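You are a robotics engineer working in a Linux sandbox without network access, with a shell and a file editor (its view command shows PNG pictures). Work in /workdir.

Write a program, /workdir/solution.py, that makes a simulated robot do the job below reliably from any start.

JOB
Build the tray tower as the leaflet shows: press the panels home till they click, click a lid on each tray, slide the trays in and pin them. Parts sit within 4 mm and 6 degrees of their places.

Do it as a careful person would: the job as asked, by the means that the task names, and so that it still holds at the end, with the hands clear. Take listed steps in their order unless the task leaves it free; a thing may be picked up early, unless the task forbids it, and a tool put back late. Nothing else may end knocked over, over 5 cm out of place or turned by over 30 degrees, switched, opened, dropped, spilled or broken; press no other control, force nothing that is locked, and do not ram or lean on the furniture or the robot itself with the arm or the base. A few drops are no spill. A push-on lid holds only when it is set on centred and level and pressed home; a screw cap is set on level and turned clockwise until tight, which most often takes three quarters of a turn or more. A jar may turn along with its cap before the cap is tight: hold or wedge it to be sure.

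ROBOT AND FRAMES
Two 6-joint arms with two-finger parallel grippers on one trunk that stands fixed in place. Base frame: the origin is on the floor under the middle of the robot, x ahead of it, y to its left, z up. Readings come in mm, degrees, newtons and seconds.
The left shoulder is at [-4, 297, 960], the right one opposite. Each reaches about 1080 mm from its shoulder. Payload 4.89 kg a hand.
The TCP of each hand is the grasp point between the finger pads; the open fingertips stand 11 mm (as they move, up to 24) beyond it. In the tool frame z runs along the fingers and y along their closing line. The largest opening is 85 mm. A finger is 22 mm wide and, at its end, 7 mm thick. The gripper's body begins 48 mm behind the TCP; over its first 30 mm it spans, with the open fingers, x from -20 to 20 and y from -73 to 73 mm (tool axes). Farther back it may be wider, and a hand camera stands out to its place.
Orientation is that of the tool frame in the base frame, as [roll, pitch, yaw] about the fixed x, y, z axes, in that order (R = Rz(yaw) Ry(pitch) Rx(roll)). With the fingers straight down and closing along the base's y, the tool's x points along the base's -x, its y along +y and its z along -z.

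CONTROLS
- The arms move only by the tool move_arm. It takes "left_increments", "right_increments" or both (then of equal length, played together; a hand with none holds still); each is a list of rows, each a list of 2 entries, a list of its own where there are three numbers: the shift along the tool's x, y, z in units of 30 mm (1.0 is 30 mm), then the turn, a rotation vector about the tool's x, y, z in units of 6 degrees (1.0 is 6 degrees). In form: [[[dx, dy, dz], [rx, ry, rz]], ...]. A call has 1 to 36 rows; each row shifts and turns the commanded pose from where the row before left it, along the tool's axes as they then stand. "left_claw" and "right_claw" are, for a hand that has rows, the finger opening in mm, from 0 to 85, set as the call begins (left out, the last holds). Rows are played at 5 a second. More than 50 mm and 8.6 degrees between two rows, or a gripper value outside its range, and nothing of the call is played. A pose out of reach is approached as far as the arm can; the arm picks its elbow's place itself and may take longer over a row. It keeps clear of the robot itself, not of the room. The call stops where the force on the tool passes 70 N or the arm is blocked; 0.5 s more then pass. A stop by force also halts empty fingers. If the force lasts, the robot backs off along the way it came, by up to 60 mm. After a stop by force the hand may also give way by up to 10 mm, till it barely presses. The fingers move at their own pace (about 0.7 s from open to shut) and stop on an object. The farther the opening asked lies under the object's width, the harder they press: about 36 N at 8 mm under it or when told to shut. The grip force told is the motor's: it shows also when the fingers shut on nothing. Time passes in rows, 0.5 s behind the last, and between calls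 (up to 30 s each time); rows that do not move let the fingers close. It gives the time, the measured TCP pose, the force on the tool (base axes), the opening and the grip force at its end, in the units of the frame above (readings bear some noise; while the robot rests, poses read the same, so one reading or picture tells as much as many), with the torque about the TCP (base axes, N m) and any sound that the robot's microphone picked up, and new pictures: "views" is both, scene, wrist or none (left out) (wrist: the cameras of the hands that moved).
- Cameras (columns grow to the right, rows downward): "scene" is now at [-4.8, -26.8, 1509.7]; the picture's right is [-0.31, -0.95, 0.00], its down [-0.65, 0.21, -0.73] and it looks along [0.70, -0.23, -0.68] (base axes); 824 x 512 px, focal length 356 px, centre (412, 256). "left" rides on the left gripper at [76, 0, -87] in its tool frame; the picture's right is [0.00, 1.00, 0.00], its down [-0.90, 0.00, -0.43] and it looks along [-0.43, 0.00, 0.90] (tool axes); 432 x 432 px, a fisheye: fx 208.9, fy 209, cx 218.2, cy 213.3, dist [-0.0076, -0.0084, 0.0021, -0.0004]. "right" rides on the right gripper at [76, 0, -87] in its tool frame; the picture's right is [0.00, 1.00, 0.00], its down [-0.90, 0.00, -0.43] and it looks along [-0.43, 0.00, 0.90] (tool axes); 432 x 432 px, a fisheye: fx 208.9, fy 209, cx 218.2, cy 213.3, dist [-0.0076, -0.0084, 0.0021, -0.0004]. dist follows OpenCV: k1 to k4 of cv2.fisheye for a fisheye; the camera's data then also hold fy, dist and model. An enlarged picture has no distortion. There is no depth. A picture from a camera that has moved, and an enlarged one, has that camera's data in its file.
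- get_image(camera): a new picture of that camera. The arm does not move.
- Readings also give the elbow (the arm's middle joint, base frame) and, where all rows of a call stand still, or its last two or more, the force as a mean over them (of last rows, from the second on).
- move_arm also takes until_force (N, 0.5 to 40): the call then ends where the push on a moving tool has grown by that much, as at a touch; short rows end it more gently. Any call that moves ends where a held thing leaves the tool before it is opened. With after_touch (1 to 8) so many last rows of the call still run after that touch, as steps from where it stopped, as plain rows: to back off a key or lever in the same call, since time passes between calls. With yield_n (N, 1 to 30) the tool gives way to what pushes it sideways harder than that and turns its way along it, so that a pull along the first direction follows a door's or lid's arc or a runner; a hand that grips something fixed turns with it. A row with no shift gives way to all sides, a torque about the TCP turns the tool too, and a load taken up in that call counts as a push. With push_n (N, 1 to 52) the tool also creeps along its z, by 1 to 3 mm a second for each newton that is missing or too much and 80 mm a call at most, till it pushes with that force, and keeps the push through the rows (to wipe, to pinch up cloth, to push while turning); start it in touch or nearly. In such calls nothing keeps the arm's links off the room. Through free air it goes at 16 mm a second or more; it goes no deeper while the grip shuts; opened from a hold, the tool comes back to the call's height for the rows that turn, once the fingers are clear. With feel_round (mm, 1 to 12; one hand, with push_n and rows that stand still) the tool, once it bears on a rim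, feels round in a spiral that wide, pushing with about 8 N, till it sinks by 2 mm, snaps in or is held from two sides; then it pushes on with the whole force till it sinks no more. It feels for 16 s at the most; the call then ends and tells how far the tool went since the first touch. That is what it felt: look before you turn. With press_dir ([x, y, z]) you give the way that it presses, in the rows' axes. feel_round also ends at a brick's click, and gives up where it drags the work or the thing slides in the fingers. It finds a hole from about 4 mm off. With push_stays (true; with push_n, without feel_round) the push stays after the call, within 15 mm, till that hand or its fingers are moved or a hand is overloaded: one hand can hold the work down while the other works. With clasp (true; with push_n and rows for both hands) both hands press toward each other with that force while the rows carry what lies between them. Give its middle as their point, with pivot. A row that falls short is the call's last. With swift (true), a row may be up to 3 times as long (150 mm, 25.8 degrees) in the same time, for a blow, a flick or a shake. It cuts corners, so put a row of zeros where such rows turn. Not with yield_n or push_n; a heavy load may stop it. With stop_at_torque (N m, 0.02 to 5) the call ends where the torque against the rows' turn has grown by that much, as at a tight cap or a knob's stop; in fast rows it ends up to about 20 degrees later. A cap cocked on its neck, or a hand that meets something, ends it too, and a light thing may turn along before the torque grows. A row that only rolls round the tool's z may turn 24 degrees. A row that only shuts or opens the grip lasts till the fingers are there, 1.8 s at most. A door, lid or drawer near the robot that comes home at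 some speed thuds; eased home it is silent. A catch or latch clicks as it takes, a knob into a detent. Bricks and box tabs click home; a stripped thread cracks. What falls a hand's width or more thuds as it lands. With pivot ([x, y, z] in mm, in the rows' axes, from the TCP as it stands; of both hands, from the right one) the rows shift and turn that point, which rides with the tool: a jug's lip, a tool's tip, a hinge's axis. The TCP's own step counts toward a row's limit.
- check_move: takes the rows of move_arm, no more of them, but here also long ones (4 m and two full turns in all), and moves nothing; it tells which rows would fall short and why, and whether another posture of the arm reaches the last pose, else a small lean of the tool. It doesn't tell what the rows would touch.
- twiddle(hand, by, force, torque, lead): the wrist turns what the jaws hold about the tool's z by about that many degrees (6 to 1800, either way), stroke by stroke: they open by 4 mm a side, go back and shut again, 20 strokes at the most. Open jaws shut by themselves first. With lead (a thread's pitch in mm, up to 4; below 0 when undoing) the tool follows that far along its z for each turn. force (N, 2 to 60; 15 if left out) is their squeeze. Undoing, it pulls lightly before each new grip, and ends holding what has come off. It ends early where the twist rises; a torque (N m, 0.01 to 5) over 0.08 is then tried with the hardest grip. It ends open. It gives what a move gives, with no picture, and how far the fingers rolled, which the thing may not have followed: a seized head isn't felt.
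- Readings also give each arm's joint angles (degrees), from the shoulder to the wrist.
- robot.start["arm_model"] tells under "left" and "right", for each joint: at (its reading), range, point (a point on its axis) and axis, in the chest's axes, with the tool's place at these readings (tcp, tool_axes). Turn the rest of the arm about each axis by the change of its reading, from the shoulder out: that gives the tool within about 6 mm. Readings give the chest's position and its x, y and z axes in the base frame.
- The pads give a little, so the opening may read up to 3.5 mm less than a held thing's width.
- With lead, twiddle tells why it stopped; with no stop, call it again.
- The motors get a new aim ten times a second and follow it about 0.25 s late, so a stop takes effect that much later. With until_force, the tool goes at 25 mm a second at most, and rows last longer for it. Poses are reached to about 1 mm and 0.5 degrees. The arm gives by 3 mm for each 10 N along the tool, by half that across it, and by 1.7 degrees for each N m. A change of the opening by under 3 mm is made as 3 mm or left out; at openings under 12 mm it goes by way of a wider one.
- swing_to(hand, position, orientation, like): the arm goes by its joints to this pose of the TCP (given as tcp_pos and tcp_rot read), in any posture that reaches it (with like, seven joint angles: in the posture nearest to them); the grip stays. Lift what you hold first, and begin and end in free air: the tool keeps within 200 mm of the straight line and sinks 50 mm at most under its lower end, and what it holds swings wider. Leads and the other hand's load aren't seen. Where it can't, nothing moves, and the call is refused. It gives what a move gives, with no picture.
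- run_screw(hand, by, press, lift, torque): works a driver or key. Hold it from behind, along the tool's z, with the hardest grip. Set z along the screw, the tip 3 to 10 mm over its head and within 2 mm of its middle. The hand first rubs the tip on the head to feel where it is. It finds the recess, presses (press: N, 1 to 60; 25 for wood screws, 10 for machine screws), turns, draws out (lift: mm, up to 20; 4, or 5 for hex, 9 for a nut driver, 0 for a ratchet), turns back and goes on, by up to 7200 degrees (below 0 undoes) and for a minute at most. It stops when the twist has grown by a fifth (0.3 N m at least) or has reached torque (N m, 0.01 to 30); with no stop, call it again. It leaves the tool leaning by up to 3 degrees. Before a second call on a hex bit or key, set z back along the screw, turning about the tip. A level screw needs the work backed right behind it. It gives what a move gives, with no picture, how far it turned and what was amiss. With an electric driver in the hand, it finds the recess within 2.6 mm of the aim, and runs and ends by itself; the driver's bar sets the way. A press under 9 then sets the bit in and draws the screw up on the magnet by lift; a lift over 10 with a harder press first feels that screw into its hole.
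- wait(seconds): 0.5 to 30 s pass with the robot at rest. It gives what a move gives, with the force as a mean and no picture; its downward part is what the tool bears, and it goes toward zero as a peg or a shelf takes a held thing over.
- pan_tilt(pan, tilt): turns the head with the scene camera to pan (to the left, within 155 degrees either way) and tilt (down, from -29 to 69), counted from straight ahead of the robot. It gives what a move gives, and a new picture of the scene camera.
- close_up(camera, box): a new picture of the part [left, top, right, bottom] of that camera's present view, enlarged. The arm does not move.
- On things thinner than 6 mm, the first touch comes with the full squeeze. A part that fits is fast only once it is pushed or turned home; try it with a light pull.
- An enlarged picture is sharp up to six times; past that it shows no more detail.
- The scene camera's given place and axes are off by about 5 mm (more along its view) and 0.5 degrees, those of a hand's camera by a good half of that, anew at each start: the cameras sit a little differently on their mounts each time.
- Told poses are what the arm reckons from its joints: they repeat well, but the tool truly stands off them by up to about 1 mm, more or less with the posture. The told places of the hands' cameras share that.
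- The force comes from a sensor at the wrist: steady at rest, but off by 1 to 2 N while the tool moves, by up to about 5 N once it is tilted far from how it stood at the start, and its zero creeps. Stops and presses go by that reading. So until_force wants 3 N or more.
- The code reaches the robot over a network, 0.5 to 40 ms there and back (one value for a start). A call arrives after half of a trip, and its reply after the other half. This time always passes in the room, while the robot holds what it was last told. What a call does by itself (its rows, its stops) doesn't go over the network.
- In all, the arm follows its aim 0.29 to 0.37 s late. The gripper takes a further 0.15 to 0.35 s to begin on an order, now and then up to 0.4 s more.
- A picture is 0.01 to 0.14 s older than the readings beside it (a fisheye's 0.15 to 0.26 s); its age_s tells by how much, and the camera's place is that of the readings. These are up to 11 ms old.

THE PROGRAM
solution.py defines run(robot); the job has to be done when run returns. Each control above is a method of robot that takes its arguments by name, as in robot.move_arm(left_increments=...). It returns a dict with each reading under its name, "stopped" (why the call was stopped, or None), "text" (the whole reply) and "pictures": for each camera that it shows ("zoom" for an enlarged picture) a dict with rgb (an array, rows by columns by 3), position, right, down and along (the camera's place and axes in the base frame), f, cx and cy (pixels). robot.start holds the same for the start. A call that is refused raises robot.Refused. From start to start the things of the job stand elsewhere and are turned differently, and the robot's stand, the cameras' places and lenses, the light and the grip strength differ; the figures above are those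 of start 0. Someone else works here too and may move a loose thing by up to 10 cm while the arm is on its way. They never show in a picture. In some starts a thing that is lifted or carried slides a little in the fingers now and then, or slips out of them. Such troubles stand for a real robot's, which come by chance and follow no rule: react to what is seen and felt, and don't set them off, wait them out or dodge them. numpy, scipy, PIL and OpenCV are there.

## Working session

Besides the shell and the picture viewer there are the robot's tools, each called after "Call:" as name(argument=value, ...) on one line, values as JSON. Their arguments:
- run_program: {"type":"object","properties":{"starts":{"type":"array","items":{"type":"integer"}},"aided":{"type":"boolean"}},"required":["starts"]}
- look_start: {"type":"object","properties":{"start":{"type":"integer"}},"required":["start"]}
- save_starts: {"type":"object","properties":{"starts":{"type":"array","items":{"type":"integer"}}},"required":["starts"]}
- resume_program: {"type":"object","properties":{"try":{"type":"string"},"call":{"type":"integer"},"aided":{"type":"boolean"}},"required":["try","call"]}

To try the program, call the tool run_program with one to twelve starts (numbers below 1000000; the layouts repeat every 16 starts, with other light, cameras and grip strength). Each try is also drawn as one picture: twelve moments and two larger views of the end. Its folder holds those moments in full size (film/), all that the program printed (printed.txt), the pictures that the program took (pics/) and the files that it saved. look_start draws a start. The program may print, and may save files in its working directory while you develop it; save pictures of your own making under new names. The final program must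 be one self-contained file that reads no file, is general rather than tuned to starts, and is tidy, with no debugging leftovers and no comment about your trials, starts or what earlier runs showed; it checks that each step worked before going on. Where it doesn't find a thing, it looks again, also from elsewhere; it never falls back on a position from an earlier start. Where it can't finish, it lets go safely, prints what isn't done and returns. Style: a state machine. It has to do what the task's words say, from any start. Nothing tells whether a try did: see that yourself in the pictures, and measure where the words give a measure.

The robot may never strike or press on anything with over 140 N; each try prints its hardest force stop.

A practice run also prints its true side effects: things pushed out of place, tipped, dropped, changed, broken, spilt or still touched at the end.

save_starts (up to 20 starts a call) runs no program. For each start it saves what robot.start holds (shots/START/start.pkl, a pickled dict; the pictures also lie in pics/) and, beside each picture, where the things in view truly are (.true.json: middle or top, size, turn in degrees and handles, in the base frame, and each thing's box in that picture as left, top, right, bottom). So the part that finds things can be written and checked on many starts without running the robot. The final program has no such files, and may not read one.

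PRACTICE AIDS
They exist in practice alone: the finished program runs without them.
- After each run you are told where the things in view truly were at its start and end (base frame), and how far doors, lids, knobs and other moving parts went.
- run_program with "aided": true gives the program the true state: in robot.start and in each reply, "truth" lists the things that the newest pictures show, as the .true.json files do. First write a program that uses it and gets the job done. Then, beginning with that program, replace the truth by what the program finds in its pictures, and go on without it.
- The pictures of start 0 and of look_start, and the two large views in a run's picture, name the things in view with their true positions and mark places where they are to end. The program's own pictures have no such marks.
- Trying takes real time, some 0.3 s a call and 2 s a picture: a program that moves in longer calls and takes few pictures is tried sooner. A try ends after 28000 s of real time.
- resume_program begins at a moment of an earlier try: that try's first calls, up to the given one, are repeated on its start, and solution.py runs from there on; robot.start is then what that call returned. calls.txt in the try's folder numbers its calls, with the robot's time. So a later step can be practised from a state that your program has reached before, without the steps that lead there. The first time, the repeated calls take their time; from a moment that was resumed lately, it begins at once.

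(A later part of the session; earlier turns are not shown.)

```bash
cd /workdir && cat src/g_plan.py; cat dev/drop.py dev/drop2.py dev/dbg.py dev/v.py
```

```text
# ---------------------------------------------------------------- choosing grasps and places

class State(Enum):
    SURVEY = auto()
    SEARCH = auto()
    PLAN = auto()
    PICK = auto()
    CARRY = auto()
    PRESS = auto()
    SLIDE = auto()
    THREAD = auto()
    LAY = auto()
    RELEASE = auto()
    CHECK = auto()
    RECOVER = auto()
    FINISH = auto()
    DONE = auto()


HOVER = 55.0        # the height over a grasp from which the hand looks, and to which it lifts
AMPLE = 14.0        # more room than this makes a move no better
LEANS = (0, 10, -10, 20, -20, 30, -30, 40, -40)
TRAY_ENTRY = -100.0
TRAY_WAY_OUT = (0, -30, 35)
LONGEST_SEARCH = 45.0   # seconds spent on looking for a free spot
FACING = -90.0      # on the table, the heading of a tray or the tower whose front is toward the robot

Grasp = namedtuple("Grasp", "tool lean width opening cost askew pinch", defaults=(False, (0, 0, 10)))
Move = namedtuple("Move", "thing seat hand grasp")


def grasps_at(spot, yaws, width, opening, cost=0.0, leans=LEANS, askew=False):
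    """Tool poses in a part's frame that pinch it at the spot, with the pads' lowest corner at the spot's height."""
    def tool(yaw, lean):
        tips = shift(np.clip(0.24 * lean, -7, 7), 0, 11 * abs(np.sin(np.radians(lean))))
        return shift(*spot) @ turn("z", yaw) @ tips @ pointing(0, lean) @ shift(z=-fingertip(width))

    return [Grasp(tool(yaw, lean), lean, width, opening, cost + max(0.1 * lean, -0.15 * lean), askew)
            for yaw in yaws for lean in leans]


def knob_grasps(height, width, length):
    """Pinches of an oblong knob. Those askew may turn the part; they only serve to fetch it from a corner."""
    spot = (0, 0, height)
    return (grasps_at(spot, ACROSS, width, width + 17) + grasps_at(spot, LENGTHWISE, length, length + 17, 2)
            + grasps_at(spot, (70, 110, -70, -110), width, width + 26, 9, LEANS[3:], askew=True)
            + grasps_at(spot, (20, 160, -20, -160), length, length + 17, 11, LEANS[3:], askew=True))


def lying_grasps(width, depth, align, height, angles, cost=0.0):
    """Pinches across the y of a part that lies on either side, with the fingers at the angles to its z.

    The pads reach depth under its middle. Of the heights at which they meet it, align picks the one that is height.
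    """
    pad = gripper_boxes(width)[0].wire(0.25) * (1, 0, 1)
    grasps = []
    for side, roll, angle in itertools.product((0, 180), (0, 180), angles):
        tool = pointing(0, -angle) @ turn("z", roll)
        tool = shift(x=-depth - apply(tool, pad)[:, 0].min()) @ tool
        meeting = pad[apply(tool, pad)[:, 0] < depth + 0.6]
        tool = turn("z", side) @ shift(z=height - align(apply(tool, meeting)[:, 2])) @ tool
        grasps.append(Grasp(tool, angle, width, min(width + 14, OPEN), cost + 3 * (not roll), False, meeting.mean(axis=0)))
    return grasps


def tab_grasps(foot_width):
    """Pinches of a lying panel's tabs, close to its shoulders."""
    return (lying_grasps(30, 2.4, np.min, PANEL_HEIGHT + 0.6, (30, 37, 45), 6)
            + lying_grasps(30, 2.4, np.min, PANEL_HEIGHT + 0.6, (90, 105), 5)
            + lying_grasps(foot_width, 2.4, np.max, -0.8, (75, 90, 135, 145), 4))


ACROSS, LENGTHWISE = (90, -90), (0, 180)
GRASPS = {
    **dict.fromkeys(PANELS, grasps_at((0, 0, PANEL_HEIGHT - 22), ACROSS, 6, 24, 0, (0, 10, 20, 30, 40))
                    + grasps_at((0, 0, PANEL_HEIGHT - 22), ACROSS, 6, 24, 4, (-10, -20, -30, -40))),
    "top": knob_grasps(TOP_PLATE + 3, 14, 44),
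    "lid": knob_grasps(LID_PLATE + 1.3, 12, 36),
    "pin": grasps_at((0, 0, PIN_LENGTH - PIN_HEAD + 2), range(0, 360, 30), 18, 38),
}
LYING_GRASPS = {
    "back": [grasp for height in (105, 70, 35) for grasp in lying_grasps(68, 2.4, np.mean, height, (35, 45, 55, 90))]
            + tab_grasps(40),
    "purple": tab_grasps(60),
    "teal": tab_grasps(74),
    "pin": lying_grasps(18, 6, np.mean, PIN_LENGTH - PIN_HEAD / 2, (35, 45, 55, 90))
           + [grasp for height in (90, 50) for grasp in lying_grasps(6, 3.5, np.mean, height, (45, 90), 4)],
}
TRAY_GRASPS = (grasps_at((0, -65, 2), ACROSS, 26, 40, 1, LEANS + (15, 25, 35))
               + grasps_at((0, 0, 3), ACROSS, 54, 68) + grasps_at((0, 25, 3), ACROSS, 54, 68, 1))
OPEN_TRAY_GRASPS = (grasps_at((0, -57.5, 4.5), LENGTHWISE, 33, 48, 2) + grasps_at((0, 42.5, 4.5), LENGTHWISE, 3, 20, 6)
                    + grasps_at((25.5, 0, 4.5), ACROSS, 3, 20, 6) + grasps_at((-25.5, 0, 4.5), ACROSS, 3, 20, 6))


def grasps_of(thing):
    """The ways to hold a part. A closed tray can be lifted by its lid, and the base by its top or else by a panel."""
    handles = ([child for child in thing.children if child.kind in ("lid", "top")]
               or [child for child in thing.children if child.fitted])
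    riders = [grasp._replace(tool=child.offset @ grasp.tool, cost=grasp.cost + 1)
              for child in handles for grasp in GRASPS[child.kind] if not grasp.askew]
    grasps = TRAY_GRASPS + (riders or OPEN_TRAY_GRASPS) if thing.kind in TRAYS else GRASPS.get(thing.kind, riders)
    if thing.fallen:
        return [grasp for grasp in grasps + LYING_GRASPS.get(thing.kind, []) if (thing.place @ grasp.tool)[2, 2] < -0.45]
    return grasps


def in_tower(thing):
    return thing.kind in TRAYS and isinstance(thing.parent, Thing)


def approach(thing, grasp):
    """The shift from which a hand comes to a thing: from above, but from the front to a tray in the tower."""
    if thing.fallen:
        return -HOVER * (thing.place @ grasp.tool)[:3, 2]
    return thing.parent.place[:3, :3] @ TRAY_WAY_OUT if in_tower(thing) else HOVER * UP


def lift(thing):
    """The shift that takes a thing clear of what it rests in."""
    if in_tower(thing):
        return thing.parent.place[:3, :3] @ (0, TRAY_ENTRY - 12, 2)
    return HOVER * (thing.place[:3, 2] if slant(thing.place) < 30 else UP)


def resting(thing):
    """How a part rests on a level plane: upright, but a panel or the pin on the side that is now its lower one."""
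    if thing.kind not in HOLDERS:
        return EYE
    lying = turn("y", -90 if thing.place[2, 0] > 0 else 90) @ shift(*-thing.shape.middle)
    return shift(z=-apply(lying, thing.shape.wire)[:, 2].min()) @ lying


class Seat:
    """Where a part is to go: a pose on its parent (None: on the table), and the shifts that lead there."""

    def __init__(self, parent, offset, lead_in, action, way_out=(0, 0, HOVER)):
        self.parent, self.offset, self.lead_in, self.action, self.way_out = parent, offset, lead_in, action, way_out

    @property
    def frame(self):
        return EYE if self.parent is None else self.parent.place

    def place(self, off=(0, 0, 0)):
        return self.frame @ shift(*off) @ self.offset


def table_seat(place):
    return Seat(None, place, [(0, 0, 35)], State.LAY)


def lid_seats(tray):
    return [Seat(tray, ON_TRAY @ turn("z", yaw), [(0, 0, 45), (0, 0, 9)], State.PRESS) for yaw in (0, 180)]


def holder_seats(holder, kind):
    yaws, lead_in = (range(0, 360, 30), (70, 47)) if kind == "pin" else ((0, 180), (45, 17))
    return [Seat(holder, IN_HOLDER[kind] @ turn("z", yaw), [(0, 0, z) for z in lead_in], State.LAY) for yaw in yaws]


def tower_seats(base, kind):
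    offset = IN_TOWER[kind]
    if kind in TRAYS:
        return [Seat(base, offset, [(0, TRAY_ENTRY - 12, 45), (0, TRAY_ENTRY, 7)], State.SLIDE, TRAY_WAY_OUT)]
    if kind == "pin":
        return [Seat(base, offset @ turn("z", yaw), [(0, 0, 140)], State.THREAD, (0, -10, HOVER))
                for yaw in range(0, 360, 30)]
    if kind == "top":
        return [Seat(base, offset, [(0, 0, 45), (0, 0, 13)], State.PRESS)]
    if kind == "back":
        return [Seat(base, offset, [(0, 0, 45), (0, 0, 17)], State.PRESS)]
    return [Seat(base, offset, [(0, -16, 45), (0, -3, 17)], State.PRESS)]


class Planner:
    """Chooses the next part to move, the hand, the grasp and the seat."""

    def __init__(self, room, parts, hands):
        self.room, self.parts, self.hands = room, parts, hands
        self.base = parts["base"]
        self.favourite = None
        self.failures = Counter()
        self.seat_margins = {}   # those worked out for the move that is being chosen

    def note_failure(self, move):
        self.failures[move.thing, move.hand, move.grasp.tool.tobytes()] += 1

    def forget_failure(self, move):
        self.failures[move.thing, move.hand, move.grasp.tool.tobytes()] -= 1

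    def bed(self, thing):
        """The things that a fallen one may rest on, so that the hand has to come close to them."""
        return [other for other in self.room.things if thing.fallen and not other.root.doubt]

    def pick_margin(self, hand, thing, grasp):
        tools = [shift(*way) @ thing.place @ grasp.tool for way in np.linspace(0, approach(thing, grasp), 4)]
        return self.room.margin(hand, tools, grasp.opening, ignore=[thing], beside=self.bed(thing) + thing.root.family())

    def seat_margin(self, hand, thing, grasp, seat):
        stops = list(seat.lead_in) + [np.array(seat.lead_in[-1]) / 2, (0, 0, 0)]
        beside = seat.parent.root.family() if seat.parent else self.bed(thing)
        margin = self.room.margin(hand, [seat.place(off) @ grasp.tool for off in stops], grasp.width,
                                  (thing, inv(grasp.tool)), beside=beside)
        if margin < 0:
            return margin
        leaving = [seat.place(off) @ grasp.tool for off in ((0, 0, 0), seat.way_out)]
        return min(margin, self.room.margin(hand, leaving, grasp.width + 10, ignore=thing.family(), beside=beside))

    def known_seat_margin(self, hand, thing, grasp, seat):
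        scene = tuple(other.offset.tobytes() for other in self.room.standing() if other is not thing)
        key = hand, thing, grasp.tool.tobytes(), seat.offset.tobytes(), scene
        if key not in self.seat_margins:
            self.seat_margins[key] = self.seat_margin(hand, thing, grasp, seat)
        return self.seat_margins[key]

    def holds(self, thing, action, steepest=90):
        """Each hand and grasp with its cost, the cheapest first. Pressing is best done upright."""
        options = [(grasp.cost + 0.004 * grasp.lean ** 2 * (action is State.PRESS) + 3 * (hand is not self.favourite)
                    + 2 * (not hand.calibrated) + 4 * self.failures[thing, hand, grasp.tool.tobytes()], hand, grasp)
                   for hand in self.hands for grasp in grasps_of(thing)
                   if action is not State.PRESS or (abs(grasp.lean) <= steepest and not grasp.askew)]
        return sorted(options, key=lambda option: option[0])

    def has_way(self, move):
        thing, seat, hand, grasp = move
        over, before = shift(*lift(thing)) @ thing.place @ grasp.tool, seat.place(seat.lead_in[0]) @ grasp.tool
        return self.room.route(hand, over, before, grasp.width, (thing, inv(grasp.tool))) is not None

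    def direct(self, things, seats, least, steepest=90):
        """The best move that takes one of the things straight to one of the seats, or None."""
        best, best_mark = None, -np.inf
        options = [hold + (thing,) for thing in things for hold in self.holds(thing, seats[0].action, steepest)]
        for cost, hand, grasp, thing in sorted(options, key=lambda option: option[0]):
            for seat in seats:
                needed = max(least, best_mark + cost + 0.01)
                if needed > AMPLE:
                    return best
                margin = min(self.known_seat_margin(hand, thing, grasp, seat), AMPLE)
                if margin >= needed:
                    margin = min(margin, self.pick_margin(hand, thing, grasp))
                    if margin >= needed and self.has_way(Move(thing, seat, hand, grasp)):
                        best, best_mark = Move(thing, seat, hand, grasp), margin - cost
        return best

    def can_seat(self, thing, seats, least, steepest=90):
        """Whether some hand could put the thing into one of the seats, were it holding it."""
        return any(self.known_seat_margin(hand, thing, grasp, seat) >= least
                   for _, hand, grasp in self.holds(thing, seats[0].action, steepest) for seat in seats)

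    def can_pick(self, things, least):
        return any(self.pick_margin(hand, thing, grasp) >= least
                   for thing in things for _, hand, grasp in self.holds(thing, State.LAY))

    def free_spots(self, thing, best_yaw):
        """Poses that keep clear of the table's edges and of all other things, the nearest first.

        They are on the table; but a part that lies flat may also go on top of the rack or the base.
        """
        table, lying = self.room.table.place, thing.kind in HOLDERS
        x, y, _ = apply(inv(table), thing.place[:3, 3])
        spacing, clearance = (20, 7) if lying or thing is self.base else (40, 16)
        steps = spacing * np.arange(-16, 17)
        spots = sorted(itertools.product(steps, steps, range(-180, 180, 30)),
                       key=lambda spot: np.hypot(*spot[:2]) + abs(spot[2]) * (not lying))
        others, attitude = self.room.boxes(thing.family()), resting(thing)
        solids, centres = Boxes(others), np.array([[box.frame[:3, 3] for box in others]])
        decks = [deck.boxes()[0] for deck in (self.parts["rack"], self.base) if deck.known and thing.kind in PANELS]
        for dx, dy, yaw in spots:
            spot = table @ flat(x + dx, y + dy, 0, best_yaw + yaw)
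            height = max([0] + [2 * deck.half[2] for deck in decks
                                if np.all(np.abs(apply(inv(deck.frame), spot[:3, 3])[:2]) < deck.half[:2] - 36)])
            spot = shift(z=height) @ spot @ attitude
            points = apply(inv(table) @ spot, thing.shape.wire)
            if points[:, :2].min() < 20 or points[:, 0].max() > 480 or points[:, 1].max() > TABLE_SIZE[1] - 20:
                continue
            own = Boxes(box.placed(spot) for box in thing.shape.boxes)
            if (solids.clearance(apply(shift(z=clearance * bool(height)) @ table, points)[None])[0] > clearance - 0.5
                    and own.clearance(centres)[0] > 1):
                yield spot

    def relocation(self, thing, least, suits):
        """A move to a free spot on the table at which suits() holds, or None."""
        holds = [(self.pick_margin(hand, thing, grasp), cost, hand, grasp)
                 for cost, hand, grasp in self.holds(thing, State.LAY)]
        holds = sorted((hold for hold in holds if hold[0] >= least), key=lambda hold: hold[1] - min(hold[0], AMPLE))
        deadline = time.process_time() + LONGEST_SEARCH
        for place in itertools.islice(self.free_spots(thing, FACING), 800 if holds else 0):
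            if time.process_time() > deadline:
                break
            seat = table_seat(place)
            move = next((Move(thing, seat, hand, grasp) for _, _, hand, grasp in holds[:10]
                         if self.seat_margin(hand, thing, grasp, seat) >= least + 2), None)
            if move:
                with thing.imagined(place):
                    good = suits()
                if good and self.has_way(move):
                    return move
        return None

    def stands_well(self, thing, least):
        """Whether a tray can go straight into the tower, or the tower can take all that is still out."""
        if thing.kind in TRAYS:
            return self.direct([thing], tower_seats(self.base, thing.kind), least) is not None
        return thing is not self.base or not self.parts["top"].fitted or all(
            self.can_seat(self.parts[name], tower_seats(self.base, name), least)
            for name in TRAYS + ("pin",) if not self.parts[name].fitted)

    def clearings(self, things, least):
        """Moves that take a neighbour out of the way of the hand that is to pick up one of the things."""
        for other in self.room.standing():
            if other not in things and grasps_of(other):
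                with other.imagined(shift(z=-TABLE_HEIGHT)):
                    helps = self.can_pick(things, least + 4)
                if helps:
                    yield self.relocation(other, least, lambda: self.can_pick(things, least + 4)
                                          and self.stands_well(other, least + 2))

    def options(self, things, seats, least):
        """Moves toward getting one of the things into one of the seats, the plainest first; None for each that fails."""
        host, roomy = seats[0].parent, least + 2
        if not self.stands_well(self.base, least):
            yield self.relocation(self.base, least, lambda: self.stands_well(self.base, least + 6))
        yield self.direct(things, seats, least, steepest=30 if least else 90)
        if not self.can_pick(things, least):
            yield from self.clearings(things, least)
        elif things[0].parent is not None:
            yield self.relocation(host, least, lambda: self.direct(things, seats, roomy, steepest=20))
        elif self.can_seat(things[0], seats, roomy, steepest=20):
            for thing in things:
                yield self.relocation(thing, least, lambda: self.direct([thing], seats, roomy, steepest=20))
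        else:
            if not self.can_pick([host], least):
                yield from self.clearings([host], least)
            yield self.relocation(host, least, lambda: self.can_seat(things[0], seats, least + 6, steepest=20)
                                  and self.stands_well(host, roomy))

    def homes(self, thing):
        """The seats in the holder that a part came from, if it has one."""
        holder = self.parts.get(HOLDERS.get(thing.kind))
        return holder_seats(holder, thing.kind) if holder and holder.known else []

    def rescues(self, thing, seats, least):
        """Moves that take a fallen thing to one of the seats, to its holder, or to where it lies better."""
        goals = [goal for goal in (seats, self.homes(thing)) if goal]
        for goal in goals:
            yield self.direct([thing], goal, least)
        if self.can_pick([thing], least):
            yield self.relocation(thing, least, lambda: thing.kind not in HOLDERS
                                  or any(self.direct([thing], goal, least + 2) for goal in goals))
        else:
            yield from self.clearings([thing], least)

    def put_away(self, move):
        """A seat for the held thing that is no step forward: its holder, or a free spot on the table."""
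        thing, _, hand, grasp = move
        grasp = grasp._replace(tool=inv(thing.offset))
        spots = self.free_spots(thing, heading(inv(self.room.table.place) @ thing.place))
        return next((seat for seat in itertools.chain(self.homes(thing), map(table_seat, itertools.islice(spots, 200)))
                     if self.seat_margin(hand, thing, grasp, seat) >= 0), None)

    def next_move(self, name):
        """The next move toward fitting the named part, or None if there is none."""
        part, self.seat_margins = self.parts[name], {}
        things, seats = [part], tower_seats(self.base, name)
        if name in TRAYS and not part.children:
            things, seats = [thing for thing in self.room.standing() if thing.kind == "lid"], lid_seats(part)
        ready = seats[0].parent.known and not seats[0].parent.fallen
        searches = [self.rescues(thing, seats if ready and thing in things else [], least)
                    for thing in self.room.fallen() for least in (4, 0)]
        things = [thing for thing in things if thing.known and not thing.fallen]
        searches += [self.options(things, seats, least) for least in (4, 0) if ready and things]
        return next(filter(None, itertools.chain(*searches)), None)


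# dev: induced drops.  DROPS: name -> list of path lengths (mm) after which the thing is let go
DROPS = {}
_play = Hand.play
def _dplay(self, path, gap=None, still=1, free=True, **o):
    path = list(path)
    if self.load is not getattr(self, '_held', None):
        self._held, self._way = self.load, 0.0
        key = self.load and (self.load.name if self.load.name in DROPS else self.load.kind)
        self._limit = DROPS[key].pop(0) if DROPS.get(key) else None
    if self.load and self._limit is not None and gap is None:
        last = self.aim
        for i, tool in enumerate(path):
            self._way += np.linalg.norm(tool[:3, 3] - last[:3, 3]); last = tool
            if self._way > self._limit:
                if i > 1: _play(self, path[:i - 1], still=0, free=False)
                w = self.gap
                _play(self, path[max(i - 1, 0):i + 3], gap=w + 5, still=2)
                _play(self, [], gap=0)
                _log('   DROP', self.load.name, self._limit, self.place[:3, 3])
                self._limit = None
                return 'the held thing left the tool (induced)'
    return _play(self, path, gap, still, free, **o)
Hand.play = _dplay


# dev: panels only, each dropped once
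STEPS = PANELS + ("top",)
def run(robot):
    rng = np.random.default_rng(int(robot.start['pictures']['scene']['rgb'].sum()) % 100000)
    for name in PANELS:
        DROPS[name] = [rng.choice([rng.uniform(35, 55), rng.uniform(55, 110), rng.uniform(110, 250)])]
    _log(DROPS)
    Builder(robot).run()


import pickle, time as _t
np.set_printoptions(precision=2, suppress=True, linewidth=220)
_n = [0]
import builtins as _b
def _log(*a):
    with open('log.txt', 'a') as f: _b.print(*a, file=f)
def print(*a, **k):
    _log(*a)
    _n.append(0)
    if len(_n) < 8 or 'Not done' in str(a[0]) or 'is built' in str(a[0]): _b.print(*a)
_truth=[None]
_NAMES={'back':'tower back','purple':'purple tower side','teal':'teal tower side','top':'tower top','pin':'locking pin','base':'tower base','lid':'tray lid',**{c:c+' drill tray' for c in TRAYS}}
def _miss(name, place):
    k=name.split()[0]; w=SHAPES[k].wire; c=apply(place,(w.min(0)+w.max(0))/2)
    ts=[t for t in (_truth[0] or []) if t['name']==_NAMES[k]]
    if not ts: return None,None
    t=min(ts,key=lambda t:np.linalg.norm(t['centre']-c)); return t['centre']-c,t
def debug(*a, fit=None, held=None):
    if held is not None and _truth[0]:
        d0,t=_miss(a[1],held[0]@held[1]); d1,_=_miss(a[1],fit.place)
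        if t: a+=('TRUE-prior',(d0@held[0][:3,:3]).round(1),'-fit',(d1@held[0][:3,:3]).round(1),'tilt',t['tilt'],round(float(slant(fit.place)),1))
    tag = ''
    if fit is not None:
        pic = fit.pictures[0]
        if not hasattr(pic, 'tag'):
            _n[0] += 1; pic.tag = _n[0]; pic.fits = []
        pic.fits.append(dict(name=a[:2], place=fit.place, members=[(next((k for k, v in SHAPES.items() if v is s), None) or next(k + '*' for k, v in FALLEN_SHAPES.items() if v is s), o) for s, o in fit.members],
                             blockers=[(b.frame, b.half) for b in fit.blockers], play=fit.play, mount=fit.mount, prior=getattr(fit, 'prior', None), held=held, truth=_truth[0]))
        d = {k: v for k, v in pic.__dict__.items() if k != 'boxes'}
        d['rgb'] = pic.rgb.astype('uint8'); d['boxes'] = [(b.frame, b.half) for b in pic.boxes]
        pickle.dump(d, open(f'f{pic.tag:03d}.pkl', 'wb')); tag = f'#{pic.tag}.{len(pic.fits)-1}'
    _log('  ', *[f'{x:.2f}' if isinstance(x, (float, np.floating)) else x for x in a], tag)
_fi = Fit.__init__
def _init(self, members, place, *a, **k):
    self.prior = place; _fi(self, members, place, *a, **k)
Fit.__init__ = _init
_call = Link.call
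def _c(self, control, **k):
    r = _call(self, control, **k)
    if r.get('truth'): _truth[0]=r['truth']['things'] if isinstance(r['truth'],dict) else r['truth']
    ex = [l for l in r['text'].split('\n') if l.startswith('heard')]
    if ex or (r.get('stopped') and 'until_force' not in k): _log('     *', control, r.get('stopped'), ex)
    return r
Link.call = _c
"""v.py RUN n n n : overlays of the fits saved by dbg.py"""
from util import *
def mkbox(f,h): return Box(*[(-x,x) for x in h],f)
def loadf(run,n):
    d=pickle.load(open(glob.glob(f'/workdir/runs/{run}*/f{n:03d}.pkl')[0],'rb')); p=Picture.__new__(Picture); p.__dict__.update(d)
    p.rgb=p.rgb.astype('float32'); p.boxes=[mkbox(*b) for b in d['boxes']]; return p
def asfit(p,k):
    g=p.fits[k]; f=Fit.__new__(Fit); f.members=[(FALLEN_SHAPES[n[:-1]] if n[-1]=='*' else SHAPES[n],o) for n,o in g['members']]; f.place=g['place']; f.pictures=[p]; f.grain=max(1,p.scale(f.place[:3,3])/2.5)
    f.blockers=[mkbox(*b) for b in g['blockers']]; f.mount=g['mount']; f.play=g['play']; f.prior=g['prior']; return f
def refit(p,k,play=None,prior=None,**o):
    f=asfit(p,k); P=f.prior if prior is None else prior
    return Fit(f.members,P,p,f.play if play is None else play,f.blockers,frame=P@f.mount,**o)
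def draw(fits,zoom=1.5,gamma=.7,label=''):
    pic=fits[0].pictures[0]; im=(255*(pic.rgb/255)**gamma).astype('uint8'); im=cv2.resize(im,None,fx=zoom,fy=zoom,interpolation=cv2.INTER_CUBIC)
    for f in fits:
        for t in f.traces(round(2*f.grain)):
            o,c=t.offsets(); o=o/f.grain
            for p,a,b,ol in zip(t.pixels,o,c,t.silhouette):
                col=((0,255,0) if ol else (0,200,255)) if abs(a)<1.2 and b>.5 else (255,0,0); q=(p+.5)*zoom-.5
                cv2.circle(im,(int(q[0]*16),int(q[1]*16)),18,col,-1,cv2.LINE_AA,4)
    cv2.putText(im,label,(4,16),0,.55,(255,255,0),1); return Image.fromarray(im)
import os; RE=os.environ.get("RE")
if __name__=="__main__":
    ims=[]; run=sys.argv[1]
    for a in sys.argv[2:]:
        if '_' in a: run=a; continue
        p=loadf(run,int(a)); ims.append(draw([(refit if RE else asfit)(p,k) for k in range(len(p.fits))],1.25,label=run+' '+a))
    mont(ims,'/workdir/m0.png',3 if len(ims)!=4 else 2)
```

```bash
cd /workdir && ls runs | tail -12; cut -c1-230 runs/020_start18/log.txt | grep -v "^   \(cal\|find\|table\) " | head -120
```

```text
019_start45
019_start47
019_start51
019_start52
020_start16
020_start17
020_start18
020_start20
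020_start21
020_start22
020_start23
020_start24
{'back': [np.float64(222.2899478441377)], 'purple': [np.float64(50.255114582053636)], 'teal': [np.float64(143.74581461175205)]}
   -- SURVEY 0.00 
   -- SEARCH 14.20 
   calibrated right [-2.19  1.62  0.11  0.12 -0.02 -0.03  0.38  2.4  -0.84  0.01] 2.13 
   holder back 0.92 127 #6.0
   holder purple 0.93 134 #6.1
   holder teal 0.88 138 #6.2
   holder pin 0.96 67 #6.3
   locate rack [ 6.73  4.13 -0.63 -0.04] 0.95 0.86 327 [0.11 0.15 0.08] #6.4
   locate block [-3.51  3.02 -0.11  0.23] 0.98 0.99 83 [0.51 0.39 0.76] #6.5
   locate yellow [-0.  0.  0.  0.] 0.00 0.00 0 [inf inf inf] #6.6
   locate blue [0. 0. 0. 0.] 0.00 0.00 0 [inf inf inf] #6.7
   locate leaflet [ 5.74 -7.28  2.2   0.59] 0.99 0.99 88 [0.68 0.63 0.21] #6.8
   locate base [ 0.33  0.74 -0.95  0.03] 0.99 1.00 188 [0.25 0.19 0.17] #6.9
   locate top [-6.18 -3.64  0.09  0.17] 1.00 1.00 128 [0.15 0.19 0.28] #6.10
   locate lid 3 [ -8.74 -12.28  -0.49  -0.38] 1.00 1.00 62 [1.08 1.19 1.15] #6.11
   locate table [-3.56 -9.45  0.04  0.02] 0.96 0.96 102 [1.78 1.72 0.11] #6.12
   locate green [13.56  5.66  0.98  0.63] 0.98 0.99 131 [0.24 0.25 0.32] #7.0
   locate yellow [-6.21 -6.58 -0.16 -0.43] 0.62 0.69 118 [1.01 0.49 0.55] #7.1
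   locate red [15.79  6.38 -0.25  0.53] 1.00 1.00 130 [0.31 0.25 0.33] #7.2
   locate blue [10.91  3.14 -0.2   1.41] 0.73 0.76 130 [0.41 0.25 0.44] #7.3
   locate leaflet [ 0.92  0.57 -1.49  0.2 ] 1.00 1.00 28 [1.49 0.99 0.62] #7.4
   locate base [ 0.26 -1.43  1.79 -0.05] 0.73 0.90 147 [0.71 0.78 0.31] #7.5
   locate lid 1 [-17.62  -7.87   0.01   0.22] 1.00 1.00 27 [0.48 1.79 1.06] #7.6
   locate lid 2 [-14.17  17.94  -0.97   0.62] 1.00 0.96 102 [1.27 0.44 0.92] #7.7
   locate lid 3 [ 0.19 -0.14 -0.27  0.16] 1.00 1.00 102 [0.87 0.86 0.84] #7.8
   locate lid 4 [  6.77 -16.67  -0.82   0.09] 1.00 1.00 108 [0.71 0.28 0.67] #7.9
   locate table [-0.62 -3.48 -0.17 -0.04] 0.83 0.83 182 [0.58 0.77 0.06] #7.10
   -- PLAN 52.60 
   move back base right (10, 6, 24, 1.0, False, (0, 0, 10)) 22.70 30.00 
   -- PICK 52.60 
   holder back 0.78 153 #8.0
   holder purple 0.91 167 #8.1
   holder teal 0.94 57 #8.2
   locate rack [-0.58 -0.33 -0.14 -0.01] 0.96 0.88 309 [0.06 0.06 0.03] #8.3
   grip 6.00 [0.5 1.4 0.4] 
   lift 6.00 [ 0.   1.1 -0.4] 
   -- CARRY 71.90 
     * move_arm None ['heard: thud']
   DROP back 222.2899478441377 [ 764.1  -57.8 1067.9]
carry: the right hand was stopped on its way: the held thing left the tool (induced)
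   -- RECOVER 77.00 
   -- SEARCH 78.20 
   holder purple 0.89 116 #9.0
   holder teal 0.95 112 #9.1
   holder pin 0.87 67 #9.2
   locate rack [0.28 0.24 0.81 0.11] 0.88 0.85 207 [0.2  0.16 0.07] #9.3
   locate block [ 0.36 -0.23  0.14 -0.02] 0.91 0.94 88 [0.87 0.66 1.  ] #9.4
   locate green [-0.93 -0.35 -0.99 -1.36] 0.89 0.89 37 [1.78 0.85 2.47] #9.5
   locate yellow [-1.75 -0.02  0.15  1.24] 0.86 0.89 102 [0.56 0.35 0.43] #9.6
   locate blue [ 1.68 -1.62  0.11 -0.86] 0.95 0.95 61 [1.07 1.06 1.09] #9.7
   locate leaflet [ 0.52 -1.43 -1.34  0.09] 0.99 0.99 72 [0.92 0.93 0.22] #9.8
   locate base [-0.32 -0.88  1.22 -0.14] 1.00 1.00 188 [0.15 0.18 0.16] #9.9
   locate top [-0.08  0.61  0.27 -0.11] 1.00 1.00 128 [0.33 0.25 0.33] #9.10
   locate lid 1 [-0.42  0.79 -0.67 -0.12] 1.00 1.00 102 [1.4  0.38 0.98] #9.11
   locate lid 3 [-0.58 -0.06  0.01  0.13] 1.00 1.00 102 [0.7  0.64 0.69] #9.12
   locate lid 4 [-0.17  0.34  0.23 -0.02] 1.00 0.95 102 [0.27 1.43 0.66] #9.13
   locate table [1.01 3.25 0.64 0.06] 0.94 0.94 79 [1.56 1.35 0.14] #9.14
   holder purple 0.93 118 #10.0
   holder teal 0.92 93 #10.1
   holder pin 0.91 66 #10.2
   holder purple 0.87 140 #11.0
   holder teal 0.95 139 #11.1
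   anyhow back [(np.float64(0.63), 464, 5), (np.float64(0.63), 464, 6), (np.float64(0.62), 494, 4), (np.float64(0.62), 494, 7), (np.float64(0.63), 406, 8)] 
   hunt back (np.float64(0.6336206896551724), 464, array([748.03,  31.3 , 831.3 ]), np.float64(0.31678548950472746)) #10.3
   anyhow back [(np.float64(0.67), 488, 1), (np.float64(0.67), 488, 2), (np.float64(0.59), 454, 0), (np.float64(0.59), 454, 3)] 
   examine back (np.float64(0.6659836065573771), 488, array([748.6 ,  30.84, 837.02]), np.float64(179.79325015838668)) TRUE-prior [0.5 0.3 4. ] -fit [0.5 0.3 4. ] tilt 0 179.80 #12.0
   holder purple 0.97 151 #13.0
   holder teal 0.90 39 #13.1
   locate rack [-0.5  -0.09 -0.51 -0.12] 0.98 0.95 222 [0.25 0.15 0.07] #13.2
   locate block [-0.    0.    0.11  0.  ] 0.00 0.00 0 [inf inf inf] #13.3
   locate green [ 0.41  0.36 -0.97  3.32] 1.00 1.00 34 [1.37 1.4  1.46] #13.4
   locate yellow [-0.31  0.68  0.31  0.25] 0.76 0.80 118 [0.63 0.67 0.47] #13.5
   locate blue [ 1.87 -1.24 -0.16 -1.12] 0.96 0.96 124 [0.81 0.88 0.48] #13.6
   locate leaflet [-0.04  2.22 -1.28 -0.05] 0.96 0.96 81 [0.68 1.1  0.15] #13.7
   locate base [-0.42 -0.19 -0.2   0.15] 1.00 1.00 188 [0.13 0.14 0.17] #13.8
   locate top [ 0.13 -0.49 -0.04 -0.17] 0.79 0.91 104 [0.44 0.5  0.43] #13.9
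   locate back [ 0.42  0.12  0.26 -0.17] 0.83 0.83 135 [0.39 0.74 0.66] #13.10
   locate lid 1 [ 0.    0.    0.67 -0.  ] 0.00 0.00 0 [inf inf inf] #13.11
   locate lid 2 [ 0.   -0.    0.97  0.  ] 0.00 0.00 0 [inf inf inf] #13.12
   locate lid 3 [0.33 0.86 0.04 0.1 ] 1.00 0.94 73 [0.69 0.41 0.74] #13.13
   locate lid 4 [-0.   -0.    0.82 -0.  ] 0.00 0.00 0 [inf inf inf] #13.14
   locate table [ 0.64  2.72  1.11 -0.02] 0.95 0.95 91 [1.25 1.54 0.15] #13.15
   -- PLAN 125.10 
   move back None right (135, 40, 54, 7, False, array([-9.46,  0.  , 20.9 ])) 30.00 16.00 
   -- PICK 125.10 
   locate back [0.13 0.16 1.72 0.21] 0.68 0.68 188 [0.21 0.07 0.37] #14.0
   grip 29.90 [-0.8  1.7 -0.2] 
pick: the back is not held as it should be
   -- RECOVER 141.60 
   -- SEARCH 146.40 
   holder purple 0.89 130 #15.0
   holder teal 0.94 100 #15.1
   holder pin 0.82 68 #15.2
   locate rack [ 0.34  0.72  0.44 -0.14] 0.85 0.85 220 [0.2  0.18 0.07] #15.3
   locate block [-0.39 -0.68  0.53 -0.17] 0.87 0.92 93 [0.88 0.8  1.  ] #15.4
   locate green [ 0.   -0.   -0.98  0.  ] 0.00 0.00 0 [inf inf inf] #15.5
   locate yellow [ 0.4   0.54  0.01 -0.68] 1.00 1.00 37 [0.65 0.97 1.06] #15.6
   locate blue [ 0.   0.   0.2 -0. ] 0.00 0.00 0 [inf inf inf] #15.7
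   locate leaflet [ 0.75  1.35 -0.6  -0.14] 0.99 0.99 67 [0.9  1.12 0.2 ] #15.8
   locate base [-0.23  0.25  0.02 -0.18] 1.00 1.00 186 [0.15 0.17 0.17] #15.9
   locate top [ 0.5  -0.77 -0.03 -0.1 ] 0.75 0.88 128 [0.35 0.2  0.3 ] #15.10
   locate back [-0.51  0.6  -0.16  0.97] 0.72 0.72 180 [0.32 0.7  0.41] #15.11
   locate lid 1 [ 0.    0.    0.67 -0.  ] 0.00 0.00 0 [inf inf inf] #15.12
   locate lid 3 [6.09 0.01 0.71 6.15] 0.13 0.13 31 [ 3.51 12.07  5.55] #15.13
   locate lid 4 [-0.   -0.    0.82 -0.  ] 0.00 0.00 0 [inf inf inf] #15.14
   locate table [-0.14  2.75  1.47 -0.15] 0.94 0.94 80 [1.41 1.59 0.13] #15.15
   holder purple 0.87 85 #16.0
   holder teal 0.82 67 #16.1
   holder pin 0.93 67 #16.2
   holder purple 0.93 147 #17.0
   holder teal 0.88 113 #17.1
   holder purple 0.90 127 #18.0
   holder teal 0.90 128 #18.1
   holder pin 1.00 63 #18.2
   anyhow lid 3 [(np.float64(1.0), 139, 16), (np.float64(1.0), 139, 19), (np.float64(1.0), 106, 17), (np.float64(1.0), 106, 18), (np.float64(0.8), 129, 1)] 
   hunt lid 3 (np.float64(1.0), 139, array([ 821.02, -301.87,  746.56]), np.float64(1.725797933599747)) #16.3
   anyhow lid 3 [(np.float64(0.89), 342, 0), (np.float64(0.89), 342, 3), (np.float64(0.91), 300, 1), (np.float64(0.91), 300, 2)] 
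   examine lid 3 (np.float64(0.8888888888888888), 342, array([ 821.75, -301.66,  746.34]), np.float64(0.07582523085642297)) TRUE-prior [-0.3 -0.3  0.7] -fit [-0.3 -0.3  0.7] tilt 0 0.10 #19.0
   holder purple 0.87 128 #20.0
```

```bash
cd /workdir/dev && cat util.py | head -30; python3 v.py 020_start18 12 14 && echo ok
```

```text
import sys,time,pickle,json,glob; sys.path.insert(0,'/workdir/dev')
from S import *; import S
from xlib import tcp, down
from rect import loadp, rect; from mont import mont; from show import overlay
from PIL import Image, ImageDraw
np.set_printoptions(precision=2,suppress=True,linewidth=170)
def start(s): return pickle.load(open(f'/workdir/shots/{s}/start.pkl','rb'))
def truth(s):
    T={}
    for c in ['scene','left','right']:
        for t in json.load(open(f'/workdir/shots/{s}/pics/000_{c}.true.json'))['things']: T[(t['name'],tuple(t['centre']))]=t
    return list(T.values())
ok
```

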